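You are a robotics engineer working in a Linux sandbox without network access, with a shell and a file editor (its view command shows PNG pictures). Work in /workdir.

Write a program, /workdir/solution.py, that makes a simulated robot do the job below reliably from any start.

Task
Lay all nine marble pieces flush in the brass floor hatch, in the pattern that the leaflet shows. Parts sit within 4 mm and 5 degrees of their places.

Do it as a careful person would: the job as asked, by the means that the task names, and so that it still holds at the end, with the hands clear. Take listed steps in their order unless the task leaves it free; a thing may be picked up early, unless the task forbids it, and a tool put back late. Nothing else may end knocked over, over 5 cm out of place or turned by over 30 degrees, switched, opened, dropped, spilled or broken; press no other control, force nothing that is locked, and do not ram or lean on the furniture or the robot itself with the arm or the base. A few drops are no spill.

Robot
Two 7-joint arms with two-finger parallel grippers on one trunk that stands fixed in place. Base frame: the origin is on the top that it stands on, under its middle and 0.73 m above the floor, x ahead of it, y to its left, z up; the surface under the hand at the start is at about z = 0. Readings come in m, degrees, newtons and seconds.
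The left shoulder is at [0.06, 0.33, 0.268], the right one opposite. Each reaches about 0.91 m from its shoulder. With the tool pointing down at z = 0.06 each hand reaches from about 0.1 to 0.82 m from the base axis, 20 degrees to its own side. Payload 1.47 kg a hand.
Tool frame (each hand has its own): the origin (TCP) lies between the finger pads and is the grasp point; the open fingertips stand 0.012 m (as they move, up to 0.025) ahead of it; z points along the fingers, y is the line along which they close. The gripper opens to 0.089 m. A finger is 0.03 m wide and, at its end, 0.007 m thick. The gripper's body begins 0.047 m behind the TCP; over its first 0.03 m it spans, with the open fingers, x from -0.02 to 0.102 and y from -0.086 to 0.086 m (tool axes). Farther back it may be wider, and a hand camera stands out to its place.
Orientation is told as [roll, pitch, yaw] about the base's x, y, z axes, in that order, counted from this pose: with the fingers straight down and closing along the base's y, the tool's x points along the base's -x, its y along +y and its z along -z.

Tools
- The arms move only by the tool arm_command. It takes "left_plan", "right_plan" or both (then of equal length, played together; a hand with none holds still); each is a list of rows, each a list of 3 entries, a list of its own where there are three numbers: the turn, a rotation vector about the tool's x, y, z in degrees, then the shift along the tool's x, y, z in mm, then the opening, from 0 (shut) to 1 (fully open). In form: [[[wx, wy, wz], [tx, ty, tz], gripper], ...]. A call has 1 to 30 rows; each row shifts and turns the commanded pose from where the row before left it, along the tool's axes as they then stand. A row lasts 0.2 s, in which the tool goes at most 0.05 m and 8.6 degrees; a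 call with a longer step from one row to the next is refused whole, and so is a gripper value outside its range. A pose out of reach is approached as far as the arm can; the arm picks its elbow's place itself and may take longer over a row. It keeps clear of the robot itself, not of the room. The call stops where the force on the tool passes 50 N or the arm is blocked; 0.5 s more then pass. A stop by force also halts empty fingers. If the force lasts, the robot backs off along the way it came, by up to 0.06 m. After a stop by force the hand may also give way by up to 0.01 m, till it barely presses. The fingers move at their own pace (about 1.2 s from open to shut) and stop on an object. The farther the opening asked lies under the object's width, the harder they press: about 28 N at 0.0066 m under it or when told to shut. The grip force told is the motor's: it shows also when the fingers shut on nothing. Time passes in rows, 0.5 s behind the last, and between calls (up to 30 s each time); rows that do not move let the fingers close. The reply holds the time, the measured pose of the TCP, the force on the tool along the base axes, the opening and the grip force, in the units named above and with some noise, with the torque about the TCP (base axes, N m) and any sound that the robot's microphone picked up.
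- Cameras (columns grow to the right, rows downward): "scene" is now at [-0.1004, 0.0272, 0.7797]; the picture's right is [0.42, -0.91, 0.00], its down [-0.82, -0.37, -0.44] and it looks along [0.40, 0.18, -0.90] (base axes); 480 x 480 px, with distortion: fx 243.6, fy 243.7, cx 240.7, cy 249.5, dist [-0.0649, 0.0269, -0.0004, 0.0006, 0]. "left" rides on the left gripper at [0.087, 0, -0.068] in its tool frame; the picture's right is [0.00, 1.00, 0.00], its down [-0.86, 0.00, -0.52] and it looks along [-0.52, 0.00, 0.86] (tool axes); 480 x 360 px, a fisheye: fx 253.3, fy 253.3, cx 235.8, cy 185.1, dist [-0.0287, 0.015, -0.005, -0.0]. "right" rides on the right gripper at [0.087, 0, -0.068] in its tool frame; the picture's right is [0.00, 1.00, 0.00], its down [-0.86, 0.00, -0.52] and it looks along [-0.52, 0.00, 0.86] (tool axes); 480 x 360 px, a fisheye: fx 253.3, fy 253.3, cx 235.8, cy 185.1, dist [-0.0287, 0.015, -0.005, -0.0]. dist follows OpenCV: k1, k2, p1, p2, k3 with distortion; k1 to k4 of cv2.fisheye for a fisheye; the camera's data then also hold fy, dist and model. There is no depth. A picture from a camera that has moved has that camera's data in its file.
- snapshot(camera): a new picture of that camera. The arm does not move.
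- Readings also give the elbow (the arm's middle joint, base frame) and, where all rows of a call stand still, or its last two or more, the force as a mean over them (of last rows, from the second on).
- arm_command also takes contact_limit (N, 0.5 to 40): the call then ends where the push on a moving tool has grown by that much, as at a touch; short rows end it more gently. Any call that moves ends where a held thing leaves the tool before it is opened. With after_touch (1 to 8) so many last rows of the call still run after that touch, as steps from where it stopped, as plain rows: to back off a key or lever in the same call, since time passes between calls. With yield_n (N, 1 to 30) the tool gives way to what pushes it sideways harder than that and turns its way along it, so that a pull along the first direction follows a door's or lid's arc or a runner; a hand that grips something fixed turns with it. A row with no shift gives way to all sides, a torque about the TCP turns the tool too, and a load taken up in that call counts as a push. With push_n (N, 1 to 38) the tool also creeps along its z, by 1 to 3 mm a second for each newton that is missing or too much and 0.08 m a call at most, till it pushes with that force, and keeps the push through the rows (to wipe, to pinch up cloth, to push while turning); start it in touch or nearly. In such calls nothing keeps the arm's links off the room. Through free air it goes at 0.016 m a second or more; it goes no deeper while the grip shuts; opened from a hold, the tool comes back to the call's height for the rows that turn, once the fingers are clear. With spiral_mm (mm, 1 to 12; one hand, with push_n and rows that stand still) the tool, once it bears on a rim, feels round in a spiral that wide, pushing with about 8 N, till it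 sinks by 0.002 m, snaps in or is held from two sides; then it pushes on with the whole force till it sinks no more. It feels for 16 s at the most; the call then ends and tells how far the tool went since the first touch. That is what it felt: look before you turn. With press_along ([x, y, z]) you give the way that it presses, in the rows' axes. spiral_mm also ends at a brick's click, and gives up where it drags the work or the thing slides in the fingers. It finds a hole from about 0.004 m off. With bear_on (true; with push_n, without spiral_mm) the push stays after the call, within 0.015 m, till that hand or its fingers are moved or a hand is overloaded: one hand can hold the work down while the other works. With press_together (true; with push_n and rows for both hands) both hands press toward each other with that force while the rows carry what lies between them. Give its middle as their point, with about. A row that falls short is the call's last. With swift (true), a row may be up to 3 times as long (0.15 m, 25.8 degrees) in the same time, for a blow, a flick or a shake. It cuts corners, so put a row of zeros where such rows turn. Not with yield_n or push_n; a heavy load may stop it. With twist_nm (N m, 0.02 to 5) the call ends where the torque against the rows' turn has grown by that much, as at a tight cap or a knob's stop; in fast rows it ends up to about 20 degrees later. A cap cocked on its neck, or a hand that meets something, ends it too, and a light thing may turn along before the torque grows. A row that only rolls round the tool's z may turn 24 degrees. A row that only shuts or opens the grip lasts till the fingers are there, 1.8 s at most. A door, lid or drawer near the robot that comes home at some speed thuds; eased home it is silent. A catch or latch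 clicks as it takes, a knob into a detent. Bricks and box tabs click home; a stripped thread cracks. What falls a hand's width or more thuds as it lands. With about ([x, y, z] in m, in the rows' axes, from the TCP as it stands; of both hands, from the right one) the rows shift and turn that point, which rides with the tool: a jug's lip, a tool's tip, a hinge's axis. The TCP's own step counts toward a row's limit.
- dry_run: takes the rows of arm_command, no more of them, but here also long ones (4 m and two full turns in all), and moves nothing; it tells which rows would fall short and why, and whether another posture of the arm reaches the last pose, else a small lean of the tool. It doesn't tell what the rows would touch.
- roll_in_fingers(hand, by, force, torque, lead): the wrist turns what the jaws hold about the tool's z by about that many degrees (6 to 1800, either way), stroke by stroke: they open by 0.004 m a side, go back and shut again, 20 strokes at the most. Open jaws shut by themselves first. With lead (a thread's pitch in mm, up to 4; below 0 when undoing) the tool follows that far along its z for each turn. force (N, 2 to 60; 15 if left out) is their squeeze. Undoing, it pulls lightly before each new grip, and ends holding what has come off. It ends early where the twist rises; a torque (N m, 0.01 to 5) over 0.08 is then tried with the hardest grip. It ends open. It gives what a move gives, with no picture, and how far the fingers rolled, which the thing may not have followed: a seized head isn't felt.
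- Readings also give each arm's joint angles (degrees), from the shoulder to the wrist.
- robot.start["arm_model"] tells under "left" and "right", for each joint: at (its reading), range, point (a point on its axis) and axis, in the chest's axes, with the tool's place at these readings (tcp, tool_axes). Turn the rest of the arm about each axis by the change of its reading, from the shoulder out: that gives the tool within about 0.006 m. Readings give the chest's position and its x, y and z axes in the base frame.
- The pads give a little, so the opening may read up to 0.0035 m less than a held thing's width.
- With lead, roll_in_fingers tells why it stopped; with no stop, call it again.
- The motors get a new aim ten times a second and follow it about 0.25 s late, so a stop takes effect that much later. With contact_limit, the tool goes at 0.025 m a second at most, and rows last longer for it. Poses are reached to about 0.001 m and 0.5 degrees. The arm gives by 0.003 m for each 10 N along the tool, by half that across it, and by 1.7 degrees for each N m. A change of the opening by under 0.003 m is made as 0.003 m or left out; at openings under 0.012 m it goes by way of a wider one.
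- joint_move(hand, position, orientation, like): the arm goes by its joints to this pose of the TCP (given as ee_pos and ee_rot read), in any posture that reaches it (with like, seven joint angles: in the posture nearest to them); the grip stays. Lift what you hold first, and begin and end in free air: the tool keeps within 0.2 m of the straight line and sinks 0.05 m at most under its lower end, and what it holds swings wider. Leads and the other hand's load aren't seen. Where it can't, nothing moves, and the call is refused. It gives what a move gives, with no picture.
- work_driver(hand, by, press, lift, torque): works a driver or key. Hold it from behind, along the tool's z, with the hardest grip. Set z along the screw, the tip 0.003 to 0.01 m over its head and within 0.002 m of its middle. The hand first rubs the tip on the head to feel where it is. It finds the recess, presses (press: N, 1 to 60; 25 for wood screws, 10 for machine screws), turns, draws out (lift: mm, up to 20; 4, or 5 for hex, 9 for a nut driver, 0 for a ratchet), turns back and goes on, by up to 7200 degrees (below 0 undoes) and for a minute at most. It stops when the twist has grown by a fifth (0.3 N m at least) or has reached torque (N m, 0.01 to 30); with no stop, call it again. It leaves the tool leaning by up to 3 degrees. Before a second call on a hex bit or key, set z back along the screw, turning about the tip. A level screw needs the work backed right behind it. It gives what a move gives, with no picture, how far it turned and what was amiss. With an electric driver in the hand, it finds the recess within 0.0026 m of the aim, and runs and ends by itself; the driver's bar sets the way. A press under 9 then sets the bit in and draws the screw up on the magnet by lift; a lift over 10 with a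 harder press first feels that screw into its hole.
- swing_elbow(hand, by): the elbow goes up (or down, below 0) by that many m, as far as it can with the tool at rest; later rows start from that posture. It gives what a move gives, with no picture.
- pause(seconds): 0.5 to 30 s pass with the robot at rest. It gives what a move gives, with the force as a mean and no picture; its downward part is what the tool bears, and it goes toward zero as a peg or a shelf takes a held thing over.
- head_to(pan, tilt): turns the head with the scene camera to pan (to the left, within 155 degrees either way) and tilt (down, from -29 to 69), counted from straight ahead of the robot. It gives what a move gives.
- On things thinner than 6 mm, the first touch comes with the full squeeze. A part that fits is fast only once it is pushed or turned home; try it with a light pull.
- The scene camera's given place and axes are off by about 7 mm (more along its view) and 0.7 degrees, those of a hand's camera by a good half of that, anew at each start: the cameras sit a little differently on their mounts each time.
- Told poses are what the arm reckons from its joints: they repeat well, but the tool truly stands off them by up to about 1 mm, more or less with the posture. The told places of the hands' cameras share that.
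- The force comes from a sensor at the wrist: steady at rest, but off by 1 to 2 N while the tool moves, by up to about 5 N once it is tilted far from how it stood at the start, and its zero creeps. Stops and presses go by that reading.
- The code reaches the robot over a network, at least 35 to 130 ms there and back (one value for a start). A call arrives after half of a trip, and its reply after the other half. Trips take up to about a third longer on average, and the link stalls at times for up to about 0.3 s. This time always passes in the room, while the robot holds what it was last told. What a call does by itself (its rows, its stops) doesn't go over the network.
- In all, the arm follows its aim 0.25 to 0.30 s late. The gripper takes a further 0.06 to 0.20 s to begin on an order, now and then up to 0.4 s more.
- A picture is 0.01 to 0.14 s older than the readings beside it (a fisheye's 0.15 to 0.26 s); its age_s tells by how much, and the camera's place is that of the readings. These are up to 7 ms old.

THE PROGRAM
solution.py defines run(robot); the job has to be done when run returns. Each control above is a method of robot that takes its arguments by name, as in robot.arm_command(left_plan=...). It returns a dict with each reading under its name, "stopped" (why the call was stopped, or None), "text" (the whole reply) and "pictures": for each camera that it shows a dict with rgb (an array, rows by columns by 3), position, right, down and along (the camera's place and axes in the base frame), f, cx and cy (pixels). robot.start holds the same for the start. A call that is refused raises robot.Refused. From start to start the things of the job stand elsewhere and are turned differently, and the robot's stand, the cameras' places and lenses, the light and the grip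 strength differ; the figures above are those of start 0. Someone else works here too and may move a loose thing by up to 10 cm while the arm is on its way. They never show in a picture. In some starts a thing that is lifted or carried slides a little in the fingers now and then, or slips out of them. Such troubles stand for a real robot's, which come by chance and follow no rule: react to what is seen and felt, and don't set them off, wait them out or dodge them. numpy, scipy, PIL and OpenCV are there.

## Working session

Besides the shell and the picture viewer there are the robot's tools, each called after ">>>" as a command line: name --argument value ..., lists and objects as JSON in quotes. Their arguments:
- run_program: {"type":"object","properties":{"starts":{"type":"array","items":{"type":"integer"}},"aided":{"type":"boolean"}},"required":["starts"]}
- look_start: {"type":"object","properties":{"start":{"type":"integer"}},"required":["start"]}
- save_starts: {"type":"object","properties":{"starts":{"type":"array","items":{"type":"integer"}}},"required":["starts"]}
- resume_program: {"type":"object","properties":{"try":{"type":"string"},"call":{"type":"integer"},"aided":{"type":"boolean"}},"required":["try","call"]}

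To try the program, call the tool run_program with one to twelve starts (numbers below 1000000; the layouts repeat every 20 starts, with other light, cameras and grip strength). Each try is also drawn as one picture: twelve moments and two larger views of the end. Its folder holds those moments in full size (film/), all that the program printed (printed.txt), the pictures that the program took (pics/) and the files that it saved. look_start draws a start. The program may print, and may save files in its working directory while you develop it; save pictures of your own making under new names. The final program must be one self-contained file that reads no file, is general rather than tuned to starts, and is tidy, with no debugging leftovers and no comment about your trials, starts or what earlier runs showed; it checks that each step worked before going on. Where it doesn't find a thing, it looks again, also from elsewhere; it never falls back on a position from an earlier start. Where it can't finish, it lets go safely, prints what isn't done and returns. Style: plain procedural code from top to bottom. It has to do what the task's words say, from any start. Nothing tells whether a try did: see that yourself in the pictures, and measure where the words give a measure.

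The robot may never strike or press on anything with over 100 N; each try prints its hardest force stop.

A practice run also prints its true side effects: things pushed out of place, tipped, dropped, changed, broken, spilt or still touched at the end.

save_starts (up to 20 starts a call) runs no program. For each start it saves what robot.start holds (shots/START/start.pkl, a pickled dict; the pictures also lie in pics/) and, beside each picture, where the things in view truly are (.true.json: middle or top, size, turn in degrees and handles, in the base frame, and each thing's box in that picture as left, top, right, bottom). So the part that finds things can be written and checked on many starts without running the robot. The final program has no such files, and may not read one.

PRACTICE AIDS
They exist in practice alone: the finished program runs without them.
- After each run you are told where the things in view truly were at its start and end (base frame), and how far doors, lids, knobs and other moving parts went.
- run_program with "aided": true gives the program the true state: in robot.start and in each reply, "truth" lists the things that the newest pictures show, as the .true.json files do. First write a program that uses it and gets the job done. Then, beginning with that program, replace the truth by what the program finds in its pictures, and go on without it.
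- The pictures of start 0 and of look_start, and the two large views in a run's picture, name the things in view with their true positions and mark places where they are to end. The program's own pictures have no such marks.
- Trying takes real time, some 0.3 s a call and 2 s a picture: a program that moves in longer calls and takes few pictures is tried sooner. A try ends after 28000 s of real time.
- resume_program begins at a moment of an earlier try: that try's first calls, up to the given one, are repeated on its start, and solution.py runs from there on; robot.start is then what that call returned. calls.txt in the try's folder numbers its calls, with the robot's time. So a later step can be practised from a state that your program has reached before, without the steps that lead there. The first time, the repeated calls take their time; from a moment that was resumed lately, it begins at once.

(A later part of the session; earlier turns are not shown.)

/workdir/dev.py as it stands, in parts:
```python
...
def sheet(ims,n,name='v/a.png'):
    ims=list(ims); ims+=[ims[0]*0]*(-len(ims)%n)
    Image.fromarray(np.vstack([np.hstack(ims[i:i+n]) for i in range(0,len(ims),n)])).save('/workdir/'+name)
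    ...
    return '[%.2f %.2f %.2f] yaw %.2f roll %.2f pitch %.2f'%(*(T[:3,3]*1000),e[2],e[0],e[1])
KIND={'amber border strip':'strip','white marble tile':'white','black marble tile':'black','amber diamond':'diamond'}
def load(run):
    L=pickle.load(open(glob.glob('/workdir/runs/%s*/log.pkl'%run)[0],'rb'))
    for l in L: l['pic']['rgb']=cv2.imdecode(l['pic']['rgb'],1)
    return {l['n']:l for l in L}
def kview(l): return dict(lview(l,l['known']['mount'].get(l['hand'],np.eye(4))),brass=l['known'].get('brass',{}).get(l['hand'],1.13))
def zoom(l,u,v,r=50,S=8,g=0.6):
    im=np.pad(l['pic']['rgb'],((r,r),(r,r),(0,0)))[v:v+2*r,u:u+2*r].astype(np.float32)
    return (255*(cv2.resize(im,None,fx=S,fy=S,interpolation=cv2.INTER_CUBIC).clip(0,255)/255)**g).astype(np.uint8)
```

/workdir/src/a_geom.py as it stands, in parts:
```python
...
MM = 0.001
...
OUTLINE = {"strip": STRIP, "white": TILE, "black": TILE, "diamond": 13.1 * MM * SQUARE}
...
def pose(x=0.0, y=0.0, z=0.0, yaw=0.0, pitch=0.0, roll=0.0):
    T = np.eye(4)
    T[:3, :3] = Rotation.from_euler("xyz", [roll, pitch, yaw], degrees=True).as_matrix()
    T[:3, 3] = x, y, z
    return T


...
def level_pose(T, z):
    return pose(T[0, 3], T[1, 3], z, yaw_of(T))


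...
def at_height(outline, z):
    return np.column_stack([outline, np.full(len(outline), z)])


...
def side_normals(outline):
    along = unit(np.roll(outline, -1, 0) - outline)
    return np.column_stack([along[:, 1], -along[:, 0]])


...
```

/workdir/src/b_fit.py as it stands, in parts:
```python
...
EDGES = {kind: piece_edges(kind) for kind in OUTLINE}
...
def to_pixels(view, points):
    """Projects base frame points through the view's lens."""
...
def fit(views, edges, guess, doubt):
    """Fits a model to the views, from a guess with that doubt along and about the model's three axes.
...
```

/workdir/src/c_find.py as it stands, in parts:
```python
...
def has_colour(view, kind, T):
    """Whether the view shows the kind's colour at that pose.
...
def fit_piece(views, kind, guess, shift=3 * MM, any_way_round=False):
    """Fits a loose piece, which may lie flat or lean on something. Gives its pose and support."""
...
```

```bash
cd /workdir && W=150 ./ev 022 | grep -v " dry "
```

```text
== 60
#293 best_plan ((0), (6)) -> (0, left, [5.9 -0.0 22.0|y180.0 r0.0 p-15.0], None) 
#311 set_aside (left, black, [0.3 0.0 22.7|y180.0 r0.0 p-15.1]) -> None ((black, [180.5 -100.7 16.6|y2.1 r0.0 p-0.3]))
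END calls 385 real 688 laid [1, 0, 2, 3, 5, 4, 7, 6, 8]
== 63
END calls 358 real 683 laid [1, 0, 2, 3, 5, 4, 7, 6, 8]
== 64
   #193 arm_command left [0.2505, 0.0792, 0.0788] w 0.0371 F [-0.5, 0.5, 0.6] the held thing left the tool; the commanded pose is now the measured one
#199 search (white) -> None 
#316 pick (right, 0, [0.0 0.0 21.9|y0.0]) -> None 
#322 search (black) -> None 
   #335 arm_command right [0.2489, 0.0375, 0.078] w 0.0367 F [0.3, -0.3, -0.3] the held thing left the tool; the commanded pose is now the measured on
#341 search (black) -> None 
END calls 410 real 725 laid [1, 0, 3, 2, 5, 4, 7, 6, 8]
== 65
#307 best_plan ((0), (6)) -> (0, right, [-0.0 -5.9 22.0|y90.0 r0.0 p-15.0], None) 
#330 set_aside (right, black, [-0.9 0.0 22.5|y90.0 r14.8 p0.0]) -> None ((black, [210.7 -177.3 16.7|y123.1 r0.2 p0.1]))
END calls 395 real 740 laid [1, 0, 2, 3, 5, 4, 7, 6, 8]
== 66
#269 pick (left, 1, [0.0 0.0 21.9|y-90.0]) -> None 
#275 search (black) -> None 
END calls 382 real 726 laid [1, 0, 2, 3, 5, 4, 7, 6, 8]
== 67
END calls 359 real 666 laid [1, 0, 2, 3, 5, 4, 7, 6, 8]
== 68
#157 best_plan ((5), (3)) -> (5, left, [-47.6 0.0 24.2|y180.0 r0.0 p45.0], None) 
#179 set_aside (left, strip, [15.7 -0.0 50.1|y180.0 r0.0 p45.4]) -> None ((strip, [270.8 329.6 15.9|y-89.8]))
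END calls 385 real 713 laid [1, 0, 2, 3, 5, 4, 7, 6, 8]
== 69
#150 best_plan ((4), (3)) -> (4, left, [-12.5 0.0 25.1|y180.0 r0.0 p30.0], None) 
#168 set_aside (left, strip, [-2.0 0.0 28.7|y180.0 r0.0 p29.9]) -> None ((strip, [270.3 336.4 16.2|y93.4 r0.2 p-0.2]))
#325 search (black) -> None 
END calls 428 real 754 laid [1, 0, 2, 3, 5, 4, 7, 6, 8]
== 70
END calls 363 real 685 laid [1, 0, 3, 2, 5, 4, 7, 6, 8]
== 73
#295 best_plan ((0), (6)) -> (0, right, [0.0 5.9 22.0|y-90.0 r0.0 p-15.0], None) 
#313 set_aside (right, black, [0.1 0.0 23.5|y-90.0 r-15.2 p0.0]) -> None ((black, [270.0 -301.6 7.8|y-51.1 r-0.0 p0.2]))
END calls 377 real 715 laid [1, 0, 2, 3, 5, 4, 7, 6, 8]
== 76
#227 pick (left, 0, [0.0 0.0 21.9|y0.0]) -> None 
#307 search (black) -> None 
   #394 arm_command right [0.3283, -0.0493, 0.0771] w 0.0141 F [-0.4, 0.5, 0.0] the held thing left the tool; the commanded pose is now the measured o
#400 search (diamond) -> None 
   #413 arm_command right [0.3416, 0.0299, 0.077] w 0.0141 F [-0.4, 0.5, -0.1] the held thing left the tool; the commanded pose is now the measured on
#419 search (diamond) -> None 
#419 best_plan ((0), (8)) -> (0, right, [-17.6 0.0 24.2|y180.0 r0.0 p45.0], None) 
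#424 pick (right, 0, [-17.6 0.0 24.2|y180.0 r0.0 p45.0]) -> None 
#468 search (diamond) -> None 
#468 best_plan ((0), (8)) -> (0, right, [-12.4 0.0 25.0|y180.0 r0.0 p30.0], None) 
#490 set_aside (right, diamond, [-1.2 -0.0 28.3|y180.0 r0.0 p29.8]) -> None ((diamond, [285.7 -68.1 26.5|y67.8 r-0.2 p0.0]))
#495 pick (right, 0, [0.0 0.0 23.9|y90.0]) -> None 
#498 pick (right, 0, [0.0 0.0 23.9|y90.0]) -> None 
#592 search (diamond) -> None 
#597 pick (left, 0, [0.0 0.0 23.9|y0.0]) -> None 
#602 pick (left, 0, [0.0 0.0 23.9|y0.0]) -> None 
#623 set_aside (left, diamond, [-0.9 0.0 24.1|y0.0 r0.0 p-0.2]) -> None ((diamond, [210.4 144.1 16.8|y38.1 r0.1 p0.0]))
   #636 arm_command left [0.2283, 0.1272, 0.0782] w 0.0143 F [0.4, 0.6, 0.5] the held thing left the tool; the commanded pose is now the measured one 
#642 search (diamond) -> None 
END calls 687 real 1119 laid [1, 0, 2, 3, 5, 4, 7, 6, 8]
== 77
   #99 arm_command left [0.3714, 0.1536, 0.0738] w 0.012 F [0.0, 0.2, -0.4] the held thing left the tool; the commanded pose is now the measured one [
#105 search (strip) -> None 
END calls 389 real 713 laid [1, 0, 2, 3, 5, 4, 7, 6, 8]
```

```bash
cd /workdir && W=210 ./q 022 76 385 645 | grep -v " w \[\|raise_elbow\|note_pieces.*()$" | cut -c1-190
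```

```text
#386 sight_piece ((view384, view386), 0) -> True ([311.8 -159.6 15.6|y7.1], 0.7601)
#388 sight_piece ((view384, view386, view388), 0) -> True ([311.8 -159.4 16.2|y6.8], 0.7849)
#389 creep (right, ([311.8 -159.4 53.9|y6.8]), 4, 0.015) -> True [-7.4 -228.5 31.9|y13.7 r0.0 p-0.1] w0.0361[-0.1, 0.7, 0.2]
#390 creep (right, ([311.8 -159.4 39.9|y6.8])) -> True [-7.0 -228.2 18.5|y13.7 r0.0 p-0.1] w0.0361[-0.2, 0.5, 0.2]
#392 pick (right, 0, [0.0 0.0 23.9|y0.0]) -> [0.6 0.0 24.5|y0.0 r0.0 p0.1] 
   #394 arm_command right [0.3283, -0.0493, 0.0771] w 0.0141 F [-0.4, 0.5, 0.0] the held thing left the tool; the commanded pose is now the measured one []
#394 lay (right, diamond, [0.6 0.0 24.5|y0.0 r0.0 p0.1], 8) -> None (1, 0, 2, 3, 5, 4, 7, 6)
#394 advance () -> None ====================
   #397 TRUTH [('diamond', (0.326, -0.076, 0.016), -141.0, 0)]
#400 note_pieces ((view397, view400), arr) -> None ((diamond, [325.1 -76.4 16.3|y40.0]))
#400 search (diamond) -> None 
#400 best_plan ((0), (8)) -> (0, right, [0.0 0.0 23.9|y90.0], 8) 
#403 sight_piece ((view403), 0) -> True ([326.5 -77.4 19.8|y39.9], 0.8778)
#405 sight_piece ((view403, view405), 0) -> True ([324.8 -77.0 16.1|y40.2], 0.8424)
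#407 sight_piece ((view403, view405, view407), 0) -> True ([324.9 -76.9 16.3|y40.0], 0.8581)
#408 creep (right, ([324.9 -76.9 53.9|y130.0]), 4, 0.015) -> True [-4.2 -145.8 31.9|y137.0 r0.1 p0.1] w0.0361[-0.2, 0.7, 0.2]
#409 creep (right, ([324.9 -76.9 39.9|y130.0])) -> True [-4.0 -145.5 18.2|y136.6 r-0.2 p-0.4] w0.0361[-0.1, 0.6, 0.2]
#411 pick (right, 0, [0.0 0.0 23.9|y90.0]) -> [-0.2 -0.0 24.3|y90.0 r0.4 p0.0] 
   #413 arm_command right [0.3416, 0.0299, 0.077] w 0.0141 F [-0.4, 0.5, -0.1] the held thing left the tool; the commanded pose is now the measured one []
#413 lay (right, diamond, [-0.2 -0.0 24.3|y90.0 r0.4 p0.0], 8) -> None (1, 0, 2, 3, 5, 4, 7, 6)
#413 advance () -> None ====================
   #416 TRUTH [('diamond', (0.312, -0.025, 0.013), 157.0, 90)]
#419 note_pieces ((view416, view419), arr) -> None ((diamond, [313.8 -21.6 16.4|y66.0]))
#419 search (diamond) -> None 
#419 best_plan ((0), (8)) -> (0, right, [-17.6 0.0 24.2|y180.0 r0.0 p45.0], None) 
#422 sight_piece ((view422), 0) -> True ([312.6 -20.9 18.7|y68.3], 0.5933)
#424 sight_piece ((view422, view424), 0) -> False ([346.3 130.6 15.3|y76.5], 0.5951)
#424 pick (right, 0, [-17.6 0.0 24.2|y180.0 r0.0 p45.0]) -> None 
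#424 advance () -> None ====================
#468 note_pieces ((view462, view465, view468)) -> None ((diamond, [314.0 -20.2 11.0|y64.2 r13.0 p-8.8]))
#468 search (diamond) -> None 
#468 best_plan ((0), (8)) -> (0, right, [-12.4 0.0 25.0|y180.0 r0.0 p30.0], None) 
#476 sight_piece ((view476), 0) -> True ([311.3 -23.9 15.1|y68.8 r1.2 p-17.6], 0.7799)
#478 sight_piece ((view476, view478), 0) -> True ([314.2 -20.0 20.1|y71.0 r-10.0 p-13.1], 0.5881)
#480 sight_piece ((view476, view478, view480), 0) -> True ([312.4 -21.8 19.1|y67.9], 0.5421)
#481 creep (right, ([305.1 -39.8 56.2|y-112.1 r-0.0 p30.0]), 4, 0.015) -> True [-28.9 -111.2 33.8|y-105.4 r-0.2 p30.1] w0.0363[-0.4, 0.7, -0.2]
#482 creep (right, ([307.7 -33.3 44.1|y-112.1 r-0.0 p30.0])) -> True [-26.8 -104.9 21.4|y-105.4 r-0.1 p30.1] w0.0363[-0.5, 0.7, 0.0]
#484 pick (right, 0, [-12.4 0.0 25.0|y180.0 r0.0 p30.0]) -> [-1.2 -0.0 28.3|y180.0 r0.0 p29.8] 
   #487 arm_command right [0.2807, -0.0801, 0.0516] w 0.0264 F [-0.3, 0.6, -0.4] TOUCH
#487 creep (right, ([281.0 -80.0 47.1|y-112.1 r0.2 p29.8]), 2.5, 0.004) -> False [-47.9 -154.0 29.6|y-105.2 r0.2 p29.8] w0.0264[-0.3, 0.6, -0.4]
#490 set_aside (right, diamond, [-1.2 -0.0 28.3|y180.0 r0.0 p29.8]) -> None ((diamond, [285.7 -68.1 26.5|y67.8 r-0.2 p0.0]))
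#490 advance () -> None ====================
#490 best_plan ((0), (8)) -> (0, right, [0.0 0.0 23.9|y90.0], 8) 
   #493 TRUTH [('diamond', (0.284, -0.071, 0.021), 158.0, 90)]
#493 sight_piece ((view493), 0) -> True ([289.1 -67.8 30.3|y69.7 r-9.3 p7.4], 0.561)
#495 note_pieces ((view495), arr) -> None ((diamond, [278.4 -73.8 17.4|y67.9 r10.4 p-4.7]))
#495 sight_piece ((view493, view495), 0) -> False ([412.8 99.4 16.1|y-1.2 r23.6 p-3.2], 0.669)
#495 pick (right, 0, [0.0 0.0 23.9|y90.0]) -> None 
#495 advance () -> None ====================
#495 best_plan ((0), (8)) -> (0, right, [0.0 0.0 23.9|y90.0], 8) 
#498 sight_piece ((view498), 0) -> False ([270.9 2.0 12.8|y53.1], 0.3782)
#498 pick (right, 0, [0.0 0.0 23.9|y90.0]) -> None 
#498 advance () -> None ====================
#592 note_pieces ((view592)) -> None ((diamond, [290.0 -79.5 15.6|y53.3]))
#592 search (diamond) -> None 
#592 best_plan ((0), (8)) -> (0, left, [0.0 0.0 23.9|y0.0], 8) 
#597 sight_piece ((view597), 0) -> False ([283.6 -71.2 18.4|y69.3], 0.6471)
#597 pick (left, 0, [0.0 0.0 23.9|y0.0]) -> None 
#597 advance () -> None ====================
#597 best_plan ((0), (8)) -> (0, left, [0.0 0.0 23.9|y0.0], 8) 
#600 sight_piece ((view600), 0) -> True ([284.7 -66.7 22.7|y70.5 r4.6 p10.4], 0.6444)
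#602 note_pieces ((view602), arr) -> None ((diamond, [287.9 -67.3 23.3|y65.7 r-7.9 p8.2]))
#602 sight_piece ((view600, view602), 0) -> False ([271.8 8.9 11.3|y77.3 r-8.4 p7.8], 0.6656)
#602 pick (left, 0, [0.0 0.0 23.9|y0.0]) -> None 
#602 advance () -> None ====================
#602 best_plan ((0), (8)) -> (0, left, [0.0 0.0 23.9|y0.0], 8) 
#605 sight_piece ((view605), 0) -> True ([287.2 -66.0 27.2|y68.9], 0.5621)
#607 sight_piece ((view605, view607), 0) -> True ([284.6 -73.3 27.1|y64.8 r-3.7 p33.9], 0.6486)
#609 sight_piece ((view605, view607, view609), 0) -> True ([284.1 -71.6 24.0|y69.9 r2.9 p33.2], 0.5409)
#610 creep (left, ([293.1 -52.8 55.6|y69.9 r2.9 p33.2]), 4, 0.015) -> True [-39.5 -126.1 33.2|y76.9 r3.4 p33.3] w0.0363[0.6, 0.0, 1.0]
#611 creep (left, ([289.8 -59.8 43.9|y69.9 r2.9 p33.2])) -> True [-41.7 -133.2 22.3|y76.6 r2.8 p33.3] w0.0363[0.7, 0.0, 1.0]
#613 pick (left, 0, [0.0 0.0 23.9|y0.0]) -> [-0.9 0.0 24.1|y0.0 r0.0 p-0.2] 
   #616 TRUTH [('diamond', (0.348, 0.067, 0.049), 128.0, 57)]
#616 sight_held (view616, diamond, [-0.9 0.0 24.1|y0.0 r0.0 p-0.2]) -> [-1.5 1.2 22.5|y-0.6 r2.8 p-19.2] 
#616 follow_hatch (view616, 0.003) -> True [347.3 69.0 22.0|y-7.3]
#619 creep (left, ([209.3 144.2 46.1|y38.0 r0.0 p0.3]), 2.5, 0.004) -> True [-146.1 56.8 23.4|y45.3 r0.1 p0.3] w0.0264[0.2, 0.1, 0.2]
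   #620 arm_command left [0.2098, 0.1436, 0.0409] w 0.0264 F [0.5, 0.1, 0.4] TOUCH
#620 creep (left, ([209.3 144.2 30.1|y38.0 r0.0 p0.3]), 2.5) -> False [-145.8 56.6 18.9|y45.4 r0.1 p0.2] w0.0264[0.5, 0.1, 0.4]
#623 set_aside (left, diamond, [-0.9 0.0 24.1|y0.0 r0.0 p-0.2]) -> None ((diamond, [210.4 144.1 16.8|y38.1 r0.1 p0.0]))
#623 snug (left, 1) -> True 
#623 snug (left, 0) -> True 
#623 snug (left, 2) -> True 
#623 snug (left, 3) -> True 
#623 snug (left, 5) -> True 
#623 snug (left, 4) -> True 
#623 snug (left, 7) -> True 
#623 snug (left, 6) -> True 
#623 lay (left, diamond, [-0.9 0.0 24.1|y0.0 r0.0 p-0.2], 8) -> None (1, 0, 2, 3, 5, 4, 7, 6)
#623 advance () -> None ====================
#623 best_plan ((0), (8)) -> (0, left, [0.0 0.0 23.9|y0.0], 8) 
   #626 TRUTH [('diamond', (0.203, 0.138, 0.008), 128.0, 0)]
#626 sight_piece ((view626), 0) -> True ([202.8 137.3 13.2|y37.9], 0.8368)
#628 sight_piece ((view626, view628), 0) -> True ([203.1 139.0 9.0|y37.6], 0.8752)
#630 sight_piece ((view626, view628, view630), 0) -> True ([203.0 139.1 8.9|y38.2], 0.8924)
#631 creep (left, ([203.0 139.1 45.9|y38.2]), 4, 0.015) -> True [-152.3 51.5 24.3|y45.8 r-0.2 p0.2] w0.0372[0.2, 0.1, 0.7]
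#632 creep (left, ([203.0 139.1 31.9|y38.2])) -> True [-151.8 51.0 10.2|y45.3 r-0.3 p-0.3] w0.0372[0.3, 0.2, 0.7]
#634 pick (left, 0, [0.0 0.0 23.9|y0.0]) -> [0.2 0.0 24.2|y0.0 r0.0 p0.5] 
   #636 arm_command left [0.2283, 0.1272, 0.0782] w 0.0143 F [0.4, 0.6, 0.5] the held thing left the tool; the commanded pose is now the measured one []
#636 lay (left, diamond, [0.2 0.0 24.2|y0.0 r0.0 p0.5], 8) -> None (1, 0, 2, 3, 5, 4, 7, 6)
#636 advance () -> None ====================
   #639 TRUTH [('diamond', (0.211, 0.129, 0.008), 146.0, 0)]
#642 note_pieces ((view639, view642), arr) -> None ((diamond, [211.2 129.9 8.5|y55.4]))
#642 search (diamond) -> None 
#642 best_plan ((0), (8)) -> (0, right, [0.0 0.0 23.9|y90.0], 8) 
```

```bash
cd /workdir && cat > t32.py <<'EOF'
from dev import *
L=load('022_start76')
ims=[]
for n in (416,419,422,424,476,478,480,493,495,600,605,607,609,616,630):
    l=L[n]; v=kview(l); t=[t for t in l['truth'] if t['name']=='amber diamond']
    if not t: continue
    u=to_pixels(v,np.array(t[0]['centre'])).round().astype(int)
    im=zoom(l,u[0],u[1],45,4,0.7); cv2.putText(im,str(n),(5,20),0,0.7,(255,255,255),2); ims.append(im)
    print(n,t[0])
sheet(ims,5)
EOF
python3 t32.py | cut -c1-220 | awk 'NR==1||NR==8||NR>13'
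```

```text
416 {'name': 'amber diamond', 'centre': [0.312, -0.025, 0.013], 'size': [0.026, 0.026, 0.016], 'yaw': 157.0, 'tilt': 90, 'foot_top_z': [0.0, 0.026]}
493 {'name': 'amber diamond', 'centre': [0.284, -0.071, 0.021], 'size': [0.026, 0.026, 0.016], 'yaw': 158.0, 'tilt': 90, 'foot_top_z': [0.008, 0.034]}
616 {'name': 'amber diamond', 'centre': [0.348, 0.067, 0.049], 'size': [0.026, 0.026, 0.016], 'yaw': 128.0, 'tilt': 57, 'foot_top_z': [0.034, 0.065]}
630 {'name': 'amber diamond', 'centre': [0.203, 0.138, 0.008], 'size': [0.026, 0.026, 0.016], 'yaw': 128.0, 'tilt': 0, 'foot_top_z': [0.0, 0.016]}
```

View /workdir/v/a.png

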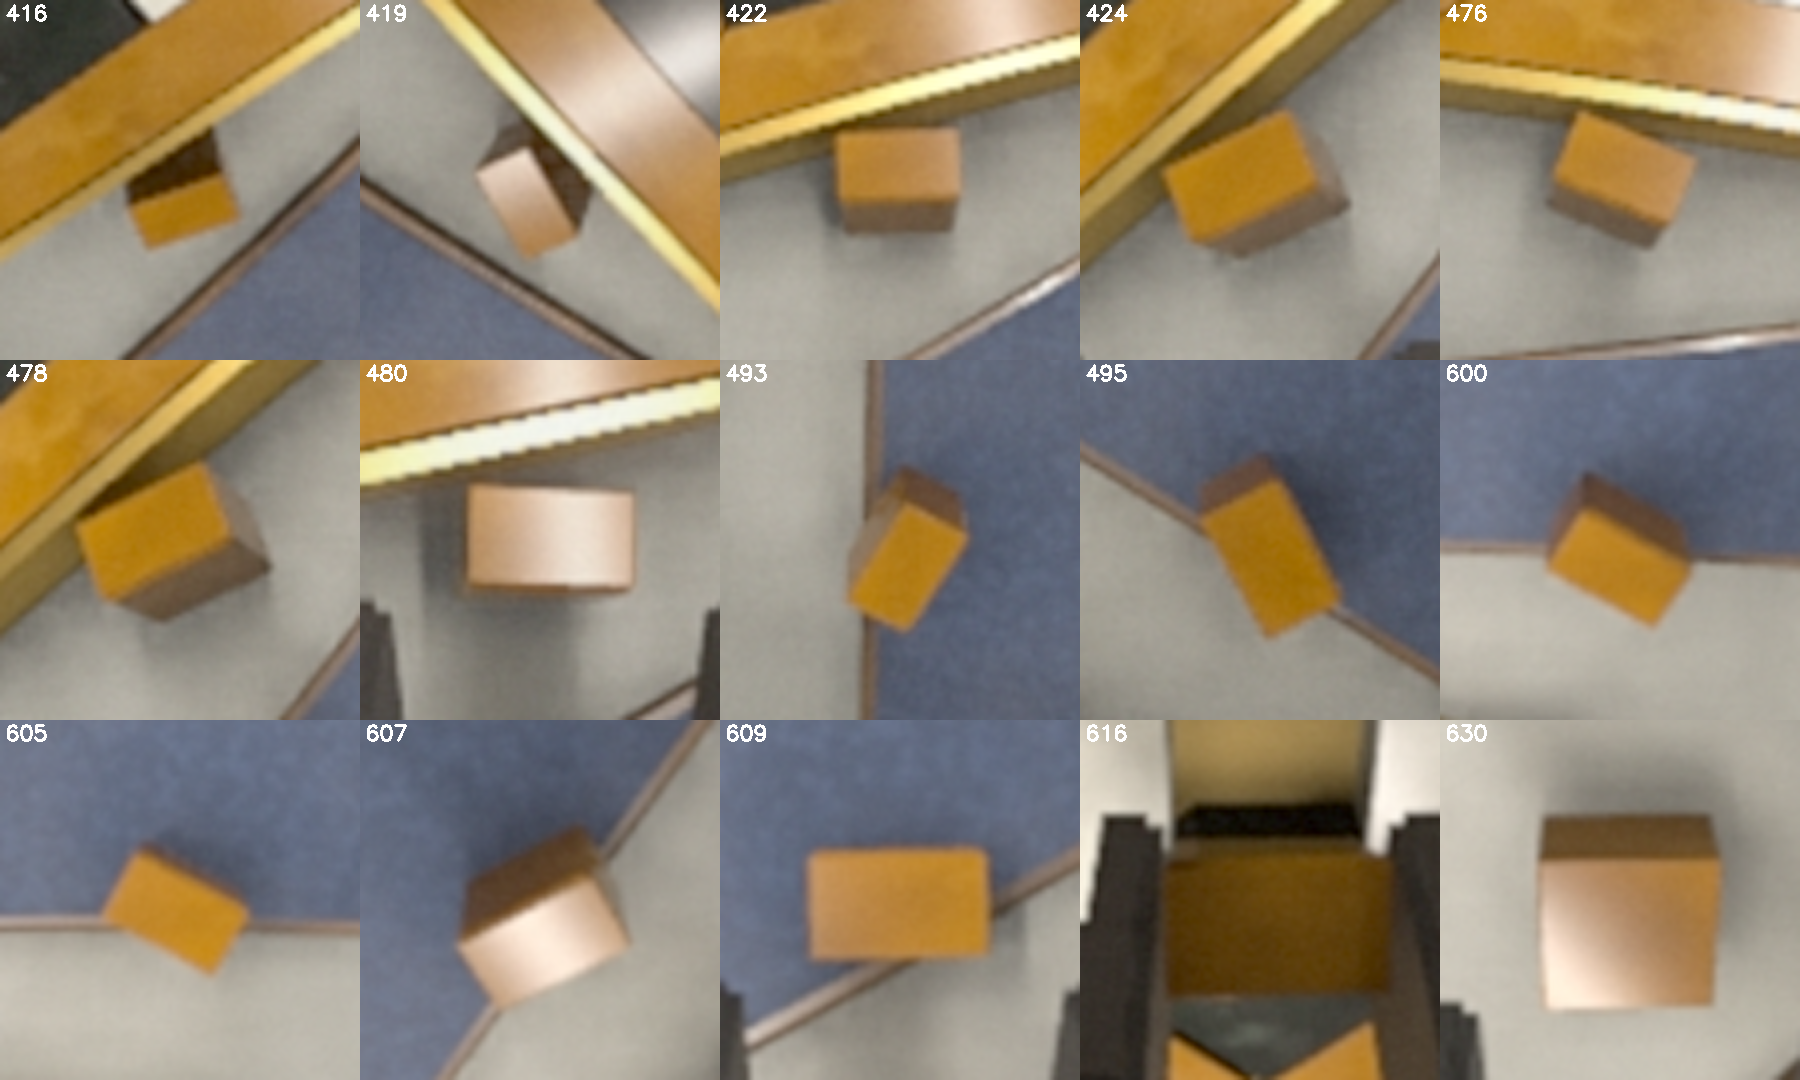

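```bash
cd /workdir && cat > t33.py <<'EOF'
from dev import *
def corner_edges(kind):
    outline=OUTLINE[kind]; normals=at_height(side_normals(outline),0.0)
    return np.array([[[*p,z],[0,0,1],a,b,[0,0,0]] for p,a,b in zip(outline,np.roll(normals,1,0),normals) for z in np.linspace(-6*MM,6*MM,7)],float)
SE={k:np.vstack([EDGES[k],corner_edges(k)]) for k in ('strip','diamond')}
def standing(views,kind,g):
    out=[]
    for turn in ((0,180) if kind=='strip' else (0,90)):
        for roll in (90,-90):
            out.append(fit(views,SE[kind],level_pose(g,17*MM)@pose(yaw=turn,roll=roll),[5*MM,4*MM,5*MM,0,4 if kind=='diamond' else 2,0]))
    return out
if __name__=='__main__':
    L=load('022_start76')
    for ns in ([416],[419],[416,419],[422],[424],[422,424],[476],[478],[480],[476,478,480],[493],[495],[493,495],[600],[602],[600,602],[605],[607],[609],[605,607,609],[630],[626,628,630],[403],[403,405]):
        vs=[kview(L[n]) for n in ns]; t=[t for t in L[ns[0]]['truth'] if t['name']=='amber diamond'][0]
        g=pose(t['centre'][0]+3*MM,t['centre'][1]-2*MM,14*MM,t['yaw']+3)
        T,s=fit_piece(vs,'diamond',g,4*MM,True)
        S=standing(vs,'diamond',T); b=max(S,key=support_of)
        print(ns,t['tilt'],'flat %.2f'%s,'stand',np.round([x[1] for x in S],2),'err',np.round((b[0][:3,3]-t['centre'])*1000,1),'top->',np.round(b[0][:2,2],1),'col',[bool(has_colour(v,'diamond',b[0])) for v in vs])
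    v=kview(L[609]); print('picture up in 609:',-v['pose'][:2,1])
EOF
python3 t33.py
```

```text
[416] 90 flat 0.78 stand [0.81 0.76 0.56 0.55] err [-0.6 -1.2 -1. ] top-> [0.4 0.9] col [True]
[419] 90 flat 0.64 stand [0.79 0.78 0.54 0.55] err [-0.9 -1.5 -0.4] top-> [0.4 0.9] col [True]
[416, 419] 90 flat 0.69 stand [0.79 0.78 0.55 0.54] err [-0.9 -1.7 -1.5] top-> [0.4 0.9] col [True, True]
[422] 90 flat 0.79 stand [0.9  0.91 0.5  0.56] err [-1.   0.1 -1. ] top-> [-0.4 -0.9] col [True]
[424] 90 flat 0.66 stand [0.75 0.78 0.51 0.52] err [-0.7 -0.9 -0.3] top-> [-0.4 -0.9] col [True]
[422, 424] 90 flat 0.67 stand [0.79 0.81 0.46 0.45] err [-1.   0.1 -1.7] top-> [-0.4 -0.9] col [True, True]
[476] 90 flat 0.79 stand [0.88 0.9  0.56 0.57] err [-1.4 -0.8 -0.1] top-> [-0.4 -0.9] col [True]
[478] 90 flat 0.63 stand [0.77 0.82 0.52 0.51] err [-0.5 -0.9  1. ] top-> [-0.4 -0.9] col [True]
[480] 90 flat 0.69 stand [0.69 0.7  0.51 0.5 ] err [-0.1 -0.2 -4.1] top-> [-0.4 -0.9] col [True]
[476, 478, 480] 90 flat 0.55 stand [0.72 0.75 0.49 0.49] err [-0.8 -0.2 -1.2] top-> [-0.4 -0.9] col [True, True, True]
[493] 90 flat 0.63 stand [0.81 0.78 0.42 0.42] err [-2.2 -1.  -3.3] top-> [0.4 0.9] col [True]
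[495] 90 flat 0.51 stand [0.87 0.86 0.46 0.49] err [-2.   0.1 -5.4] top-> [0.4 0.9] col [True]
[493, 495] 90 flat 0.58 stand [0.79 0.79 0.5  0.5 ] err [-1.  -0.5 -1.2] top-> [-0.4 -0.9] col [True, True]
[600] 90 flat 0.78 stand [0.81 0.85 0.38 0.41] err [ 0.7  2.3 -4.1] top-> [-0.4 -0.9] col [True]
[602] 90 flat 0.55 stand [0.73 0.7  0.41 0.42] err [ 1.6  1.2 -2.9] top-> [0.4 0.9] col [True]
[600, 602] 90 flat 0.45 stand [0.74 0.77 0.4  0.37] err [ 1.   1.2 -1.6] top-> [-0.4 -0.9] col [True, True]
[605] 90 flat 0.60 stand [0.7  0.68 0.46 0.44] err [ 1.3  1.  -4.3] top-> [0.4 0.9] col [True]
[607] 90 flat 0.51 stand [0.68 0.79 0.42 0.44] err [ 3.   3.1 -4. ] top-> [-0.4 -0.9] col [True]
[609] 90 flat 0.56 stand [0.95 0.94 0.44 0.44] err [0.5 0.6 0.2] top-> [0.4 0.9] col [True]
[605, 607, 609] 90 flat 0.48 stand [0.65 0.64 0.35 0.35] err [1.  0.6 1.3] top-> [0.4 0.9] col [True, True, True]
[630] 0 flat 0.94 stand [0.64 0.55 0.55 0.5 ] err [-6.3 -4.1 13.4] top-> [0.8 0.6] col [True]
[626, 628, 630] 0 flat 0.89 stand [0.48 0.51 0.53 0.5 ] err [ 2.4 -2.9 -2.8] top-> [-0.6  0.8] col [True, True, True]
[403] 0 flat 0.88 stand [0.46 0.54 0.52 0.5 ] err [ 1.2 -3.1  0.4] top-> [ 0.6 -0.8] col [True]
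[403, 405] 0 flat 0.84 stand [0.48 0.49 0.47 0.48] err [ 1.7 -4.3 -6. ] top-> [ 0.6 -0.8] col [True, True]
picture up in 609: [-0.38929654 -0.92029536]
```

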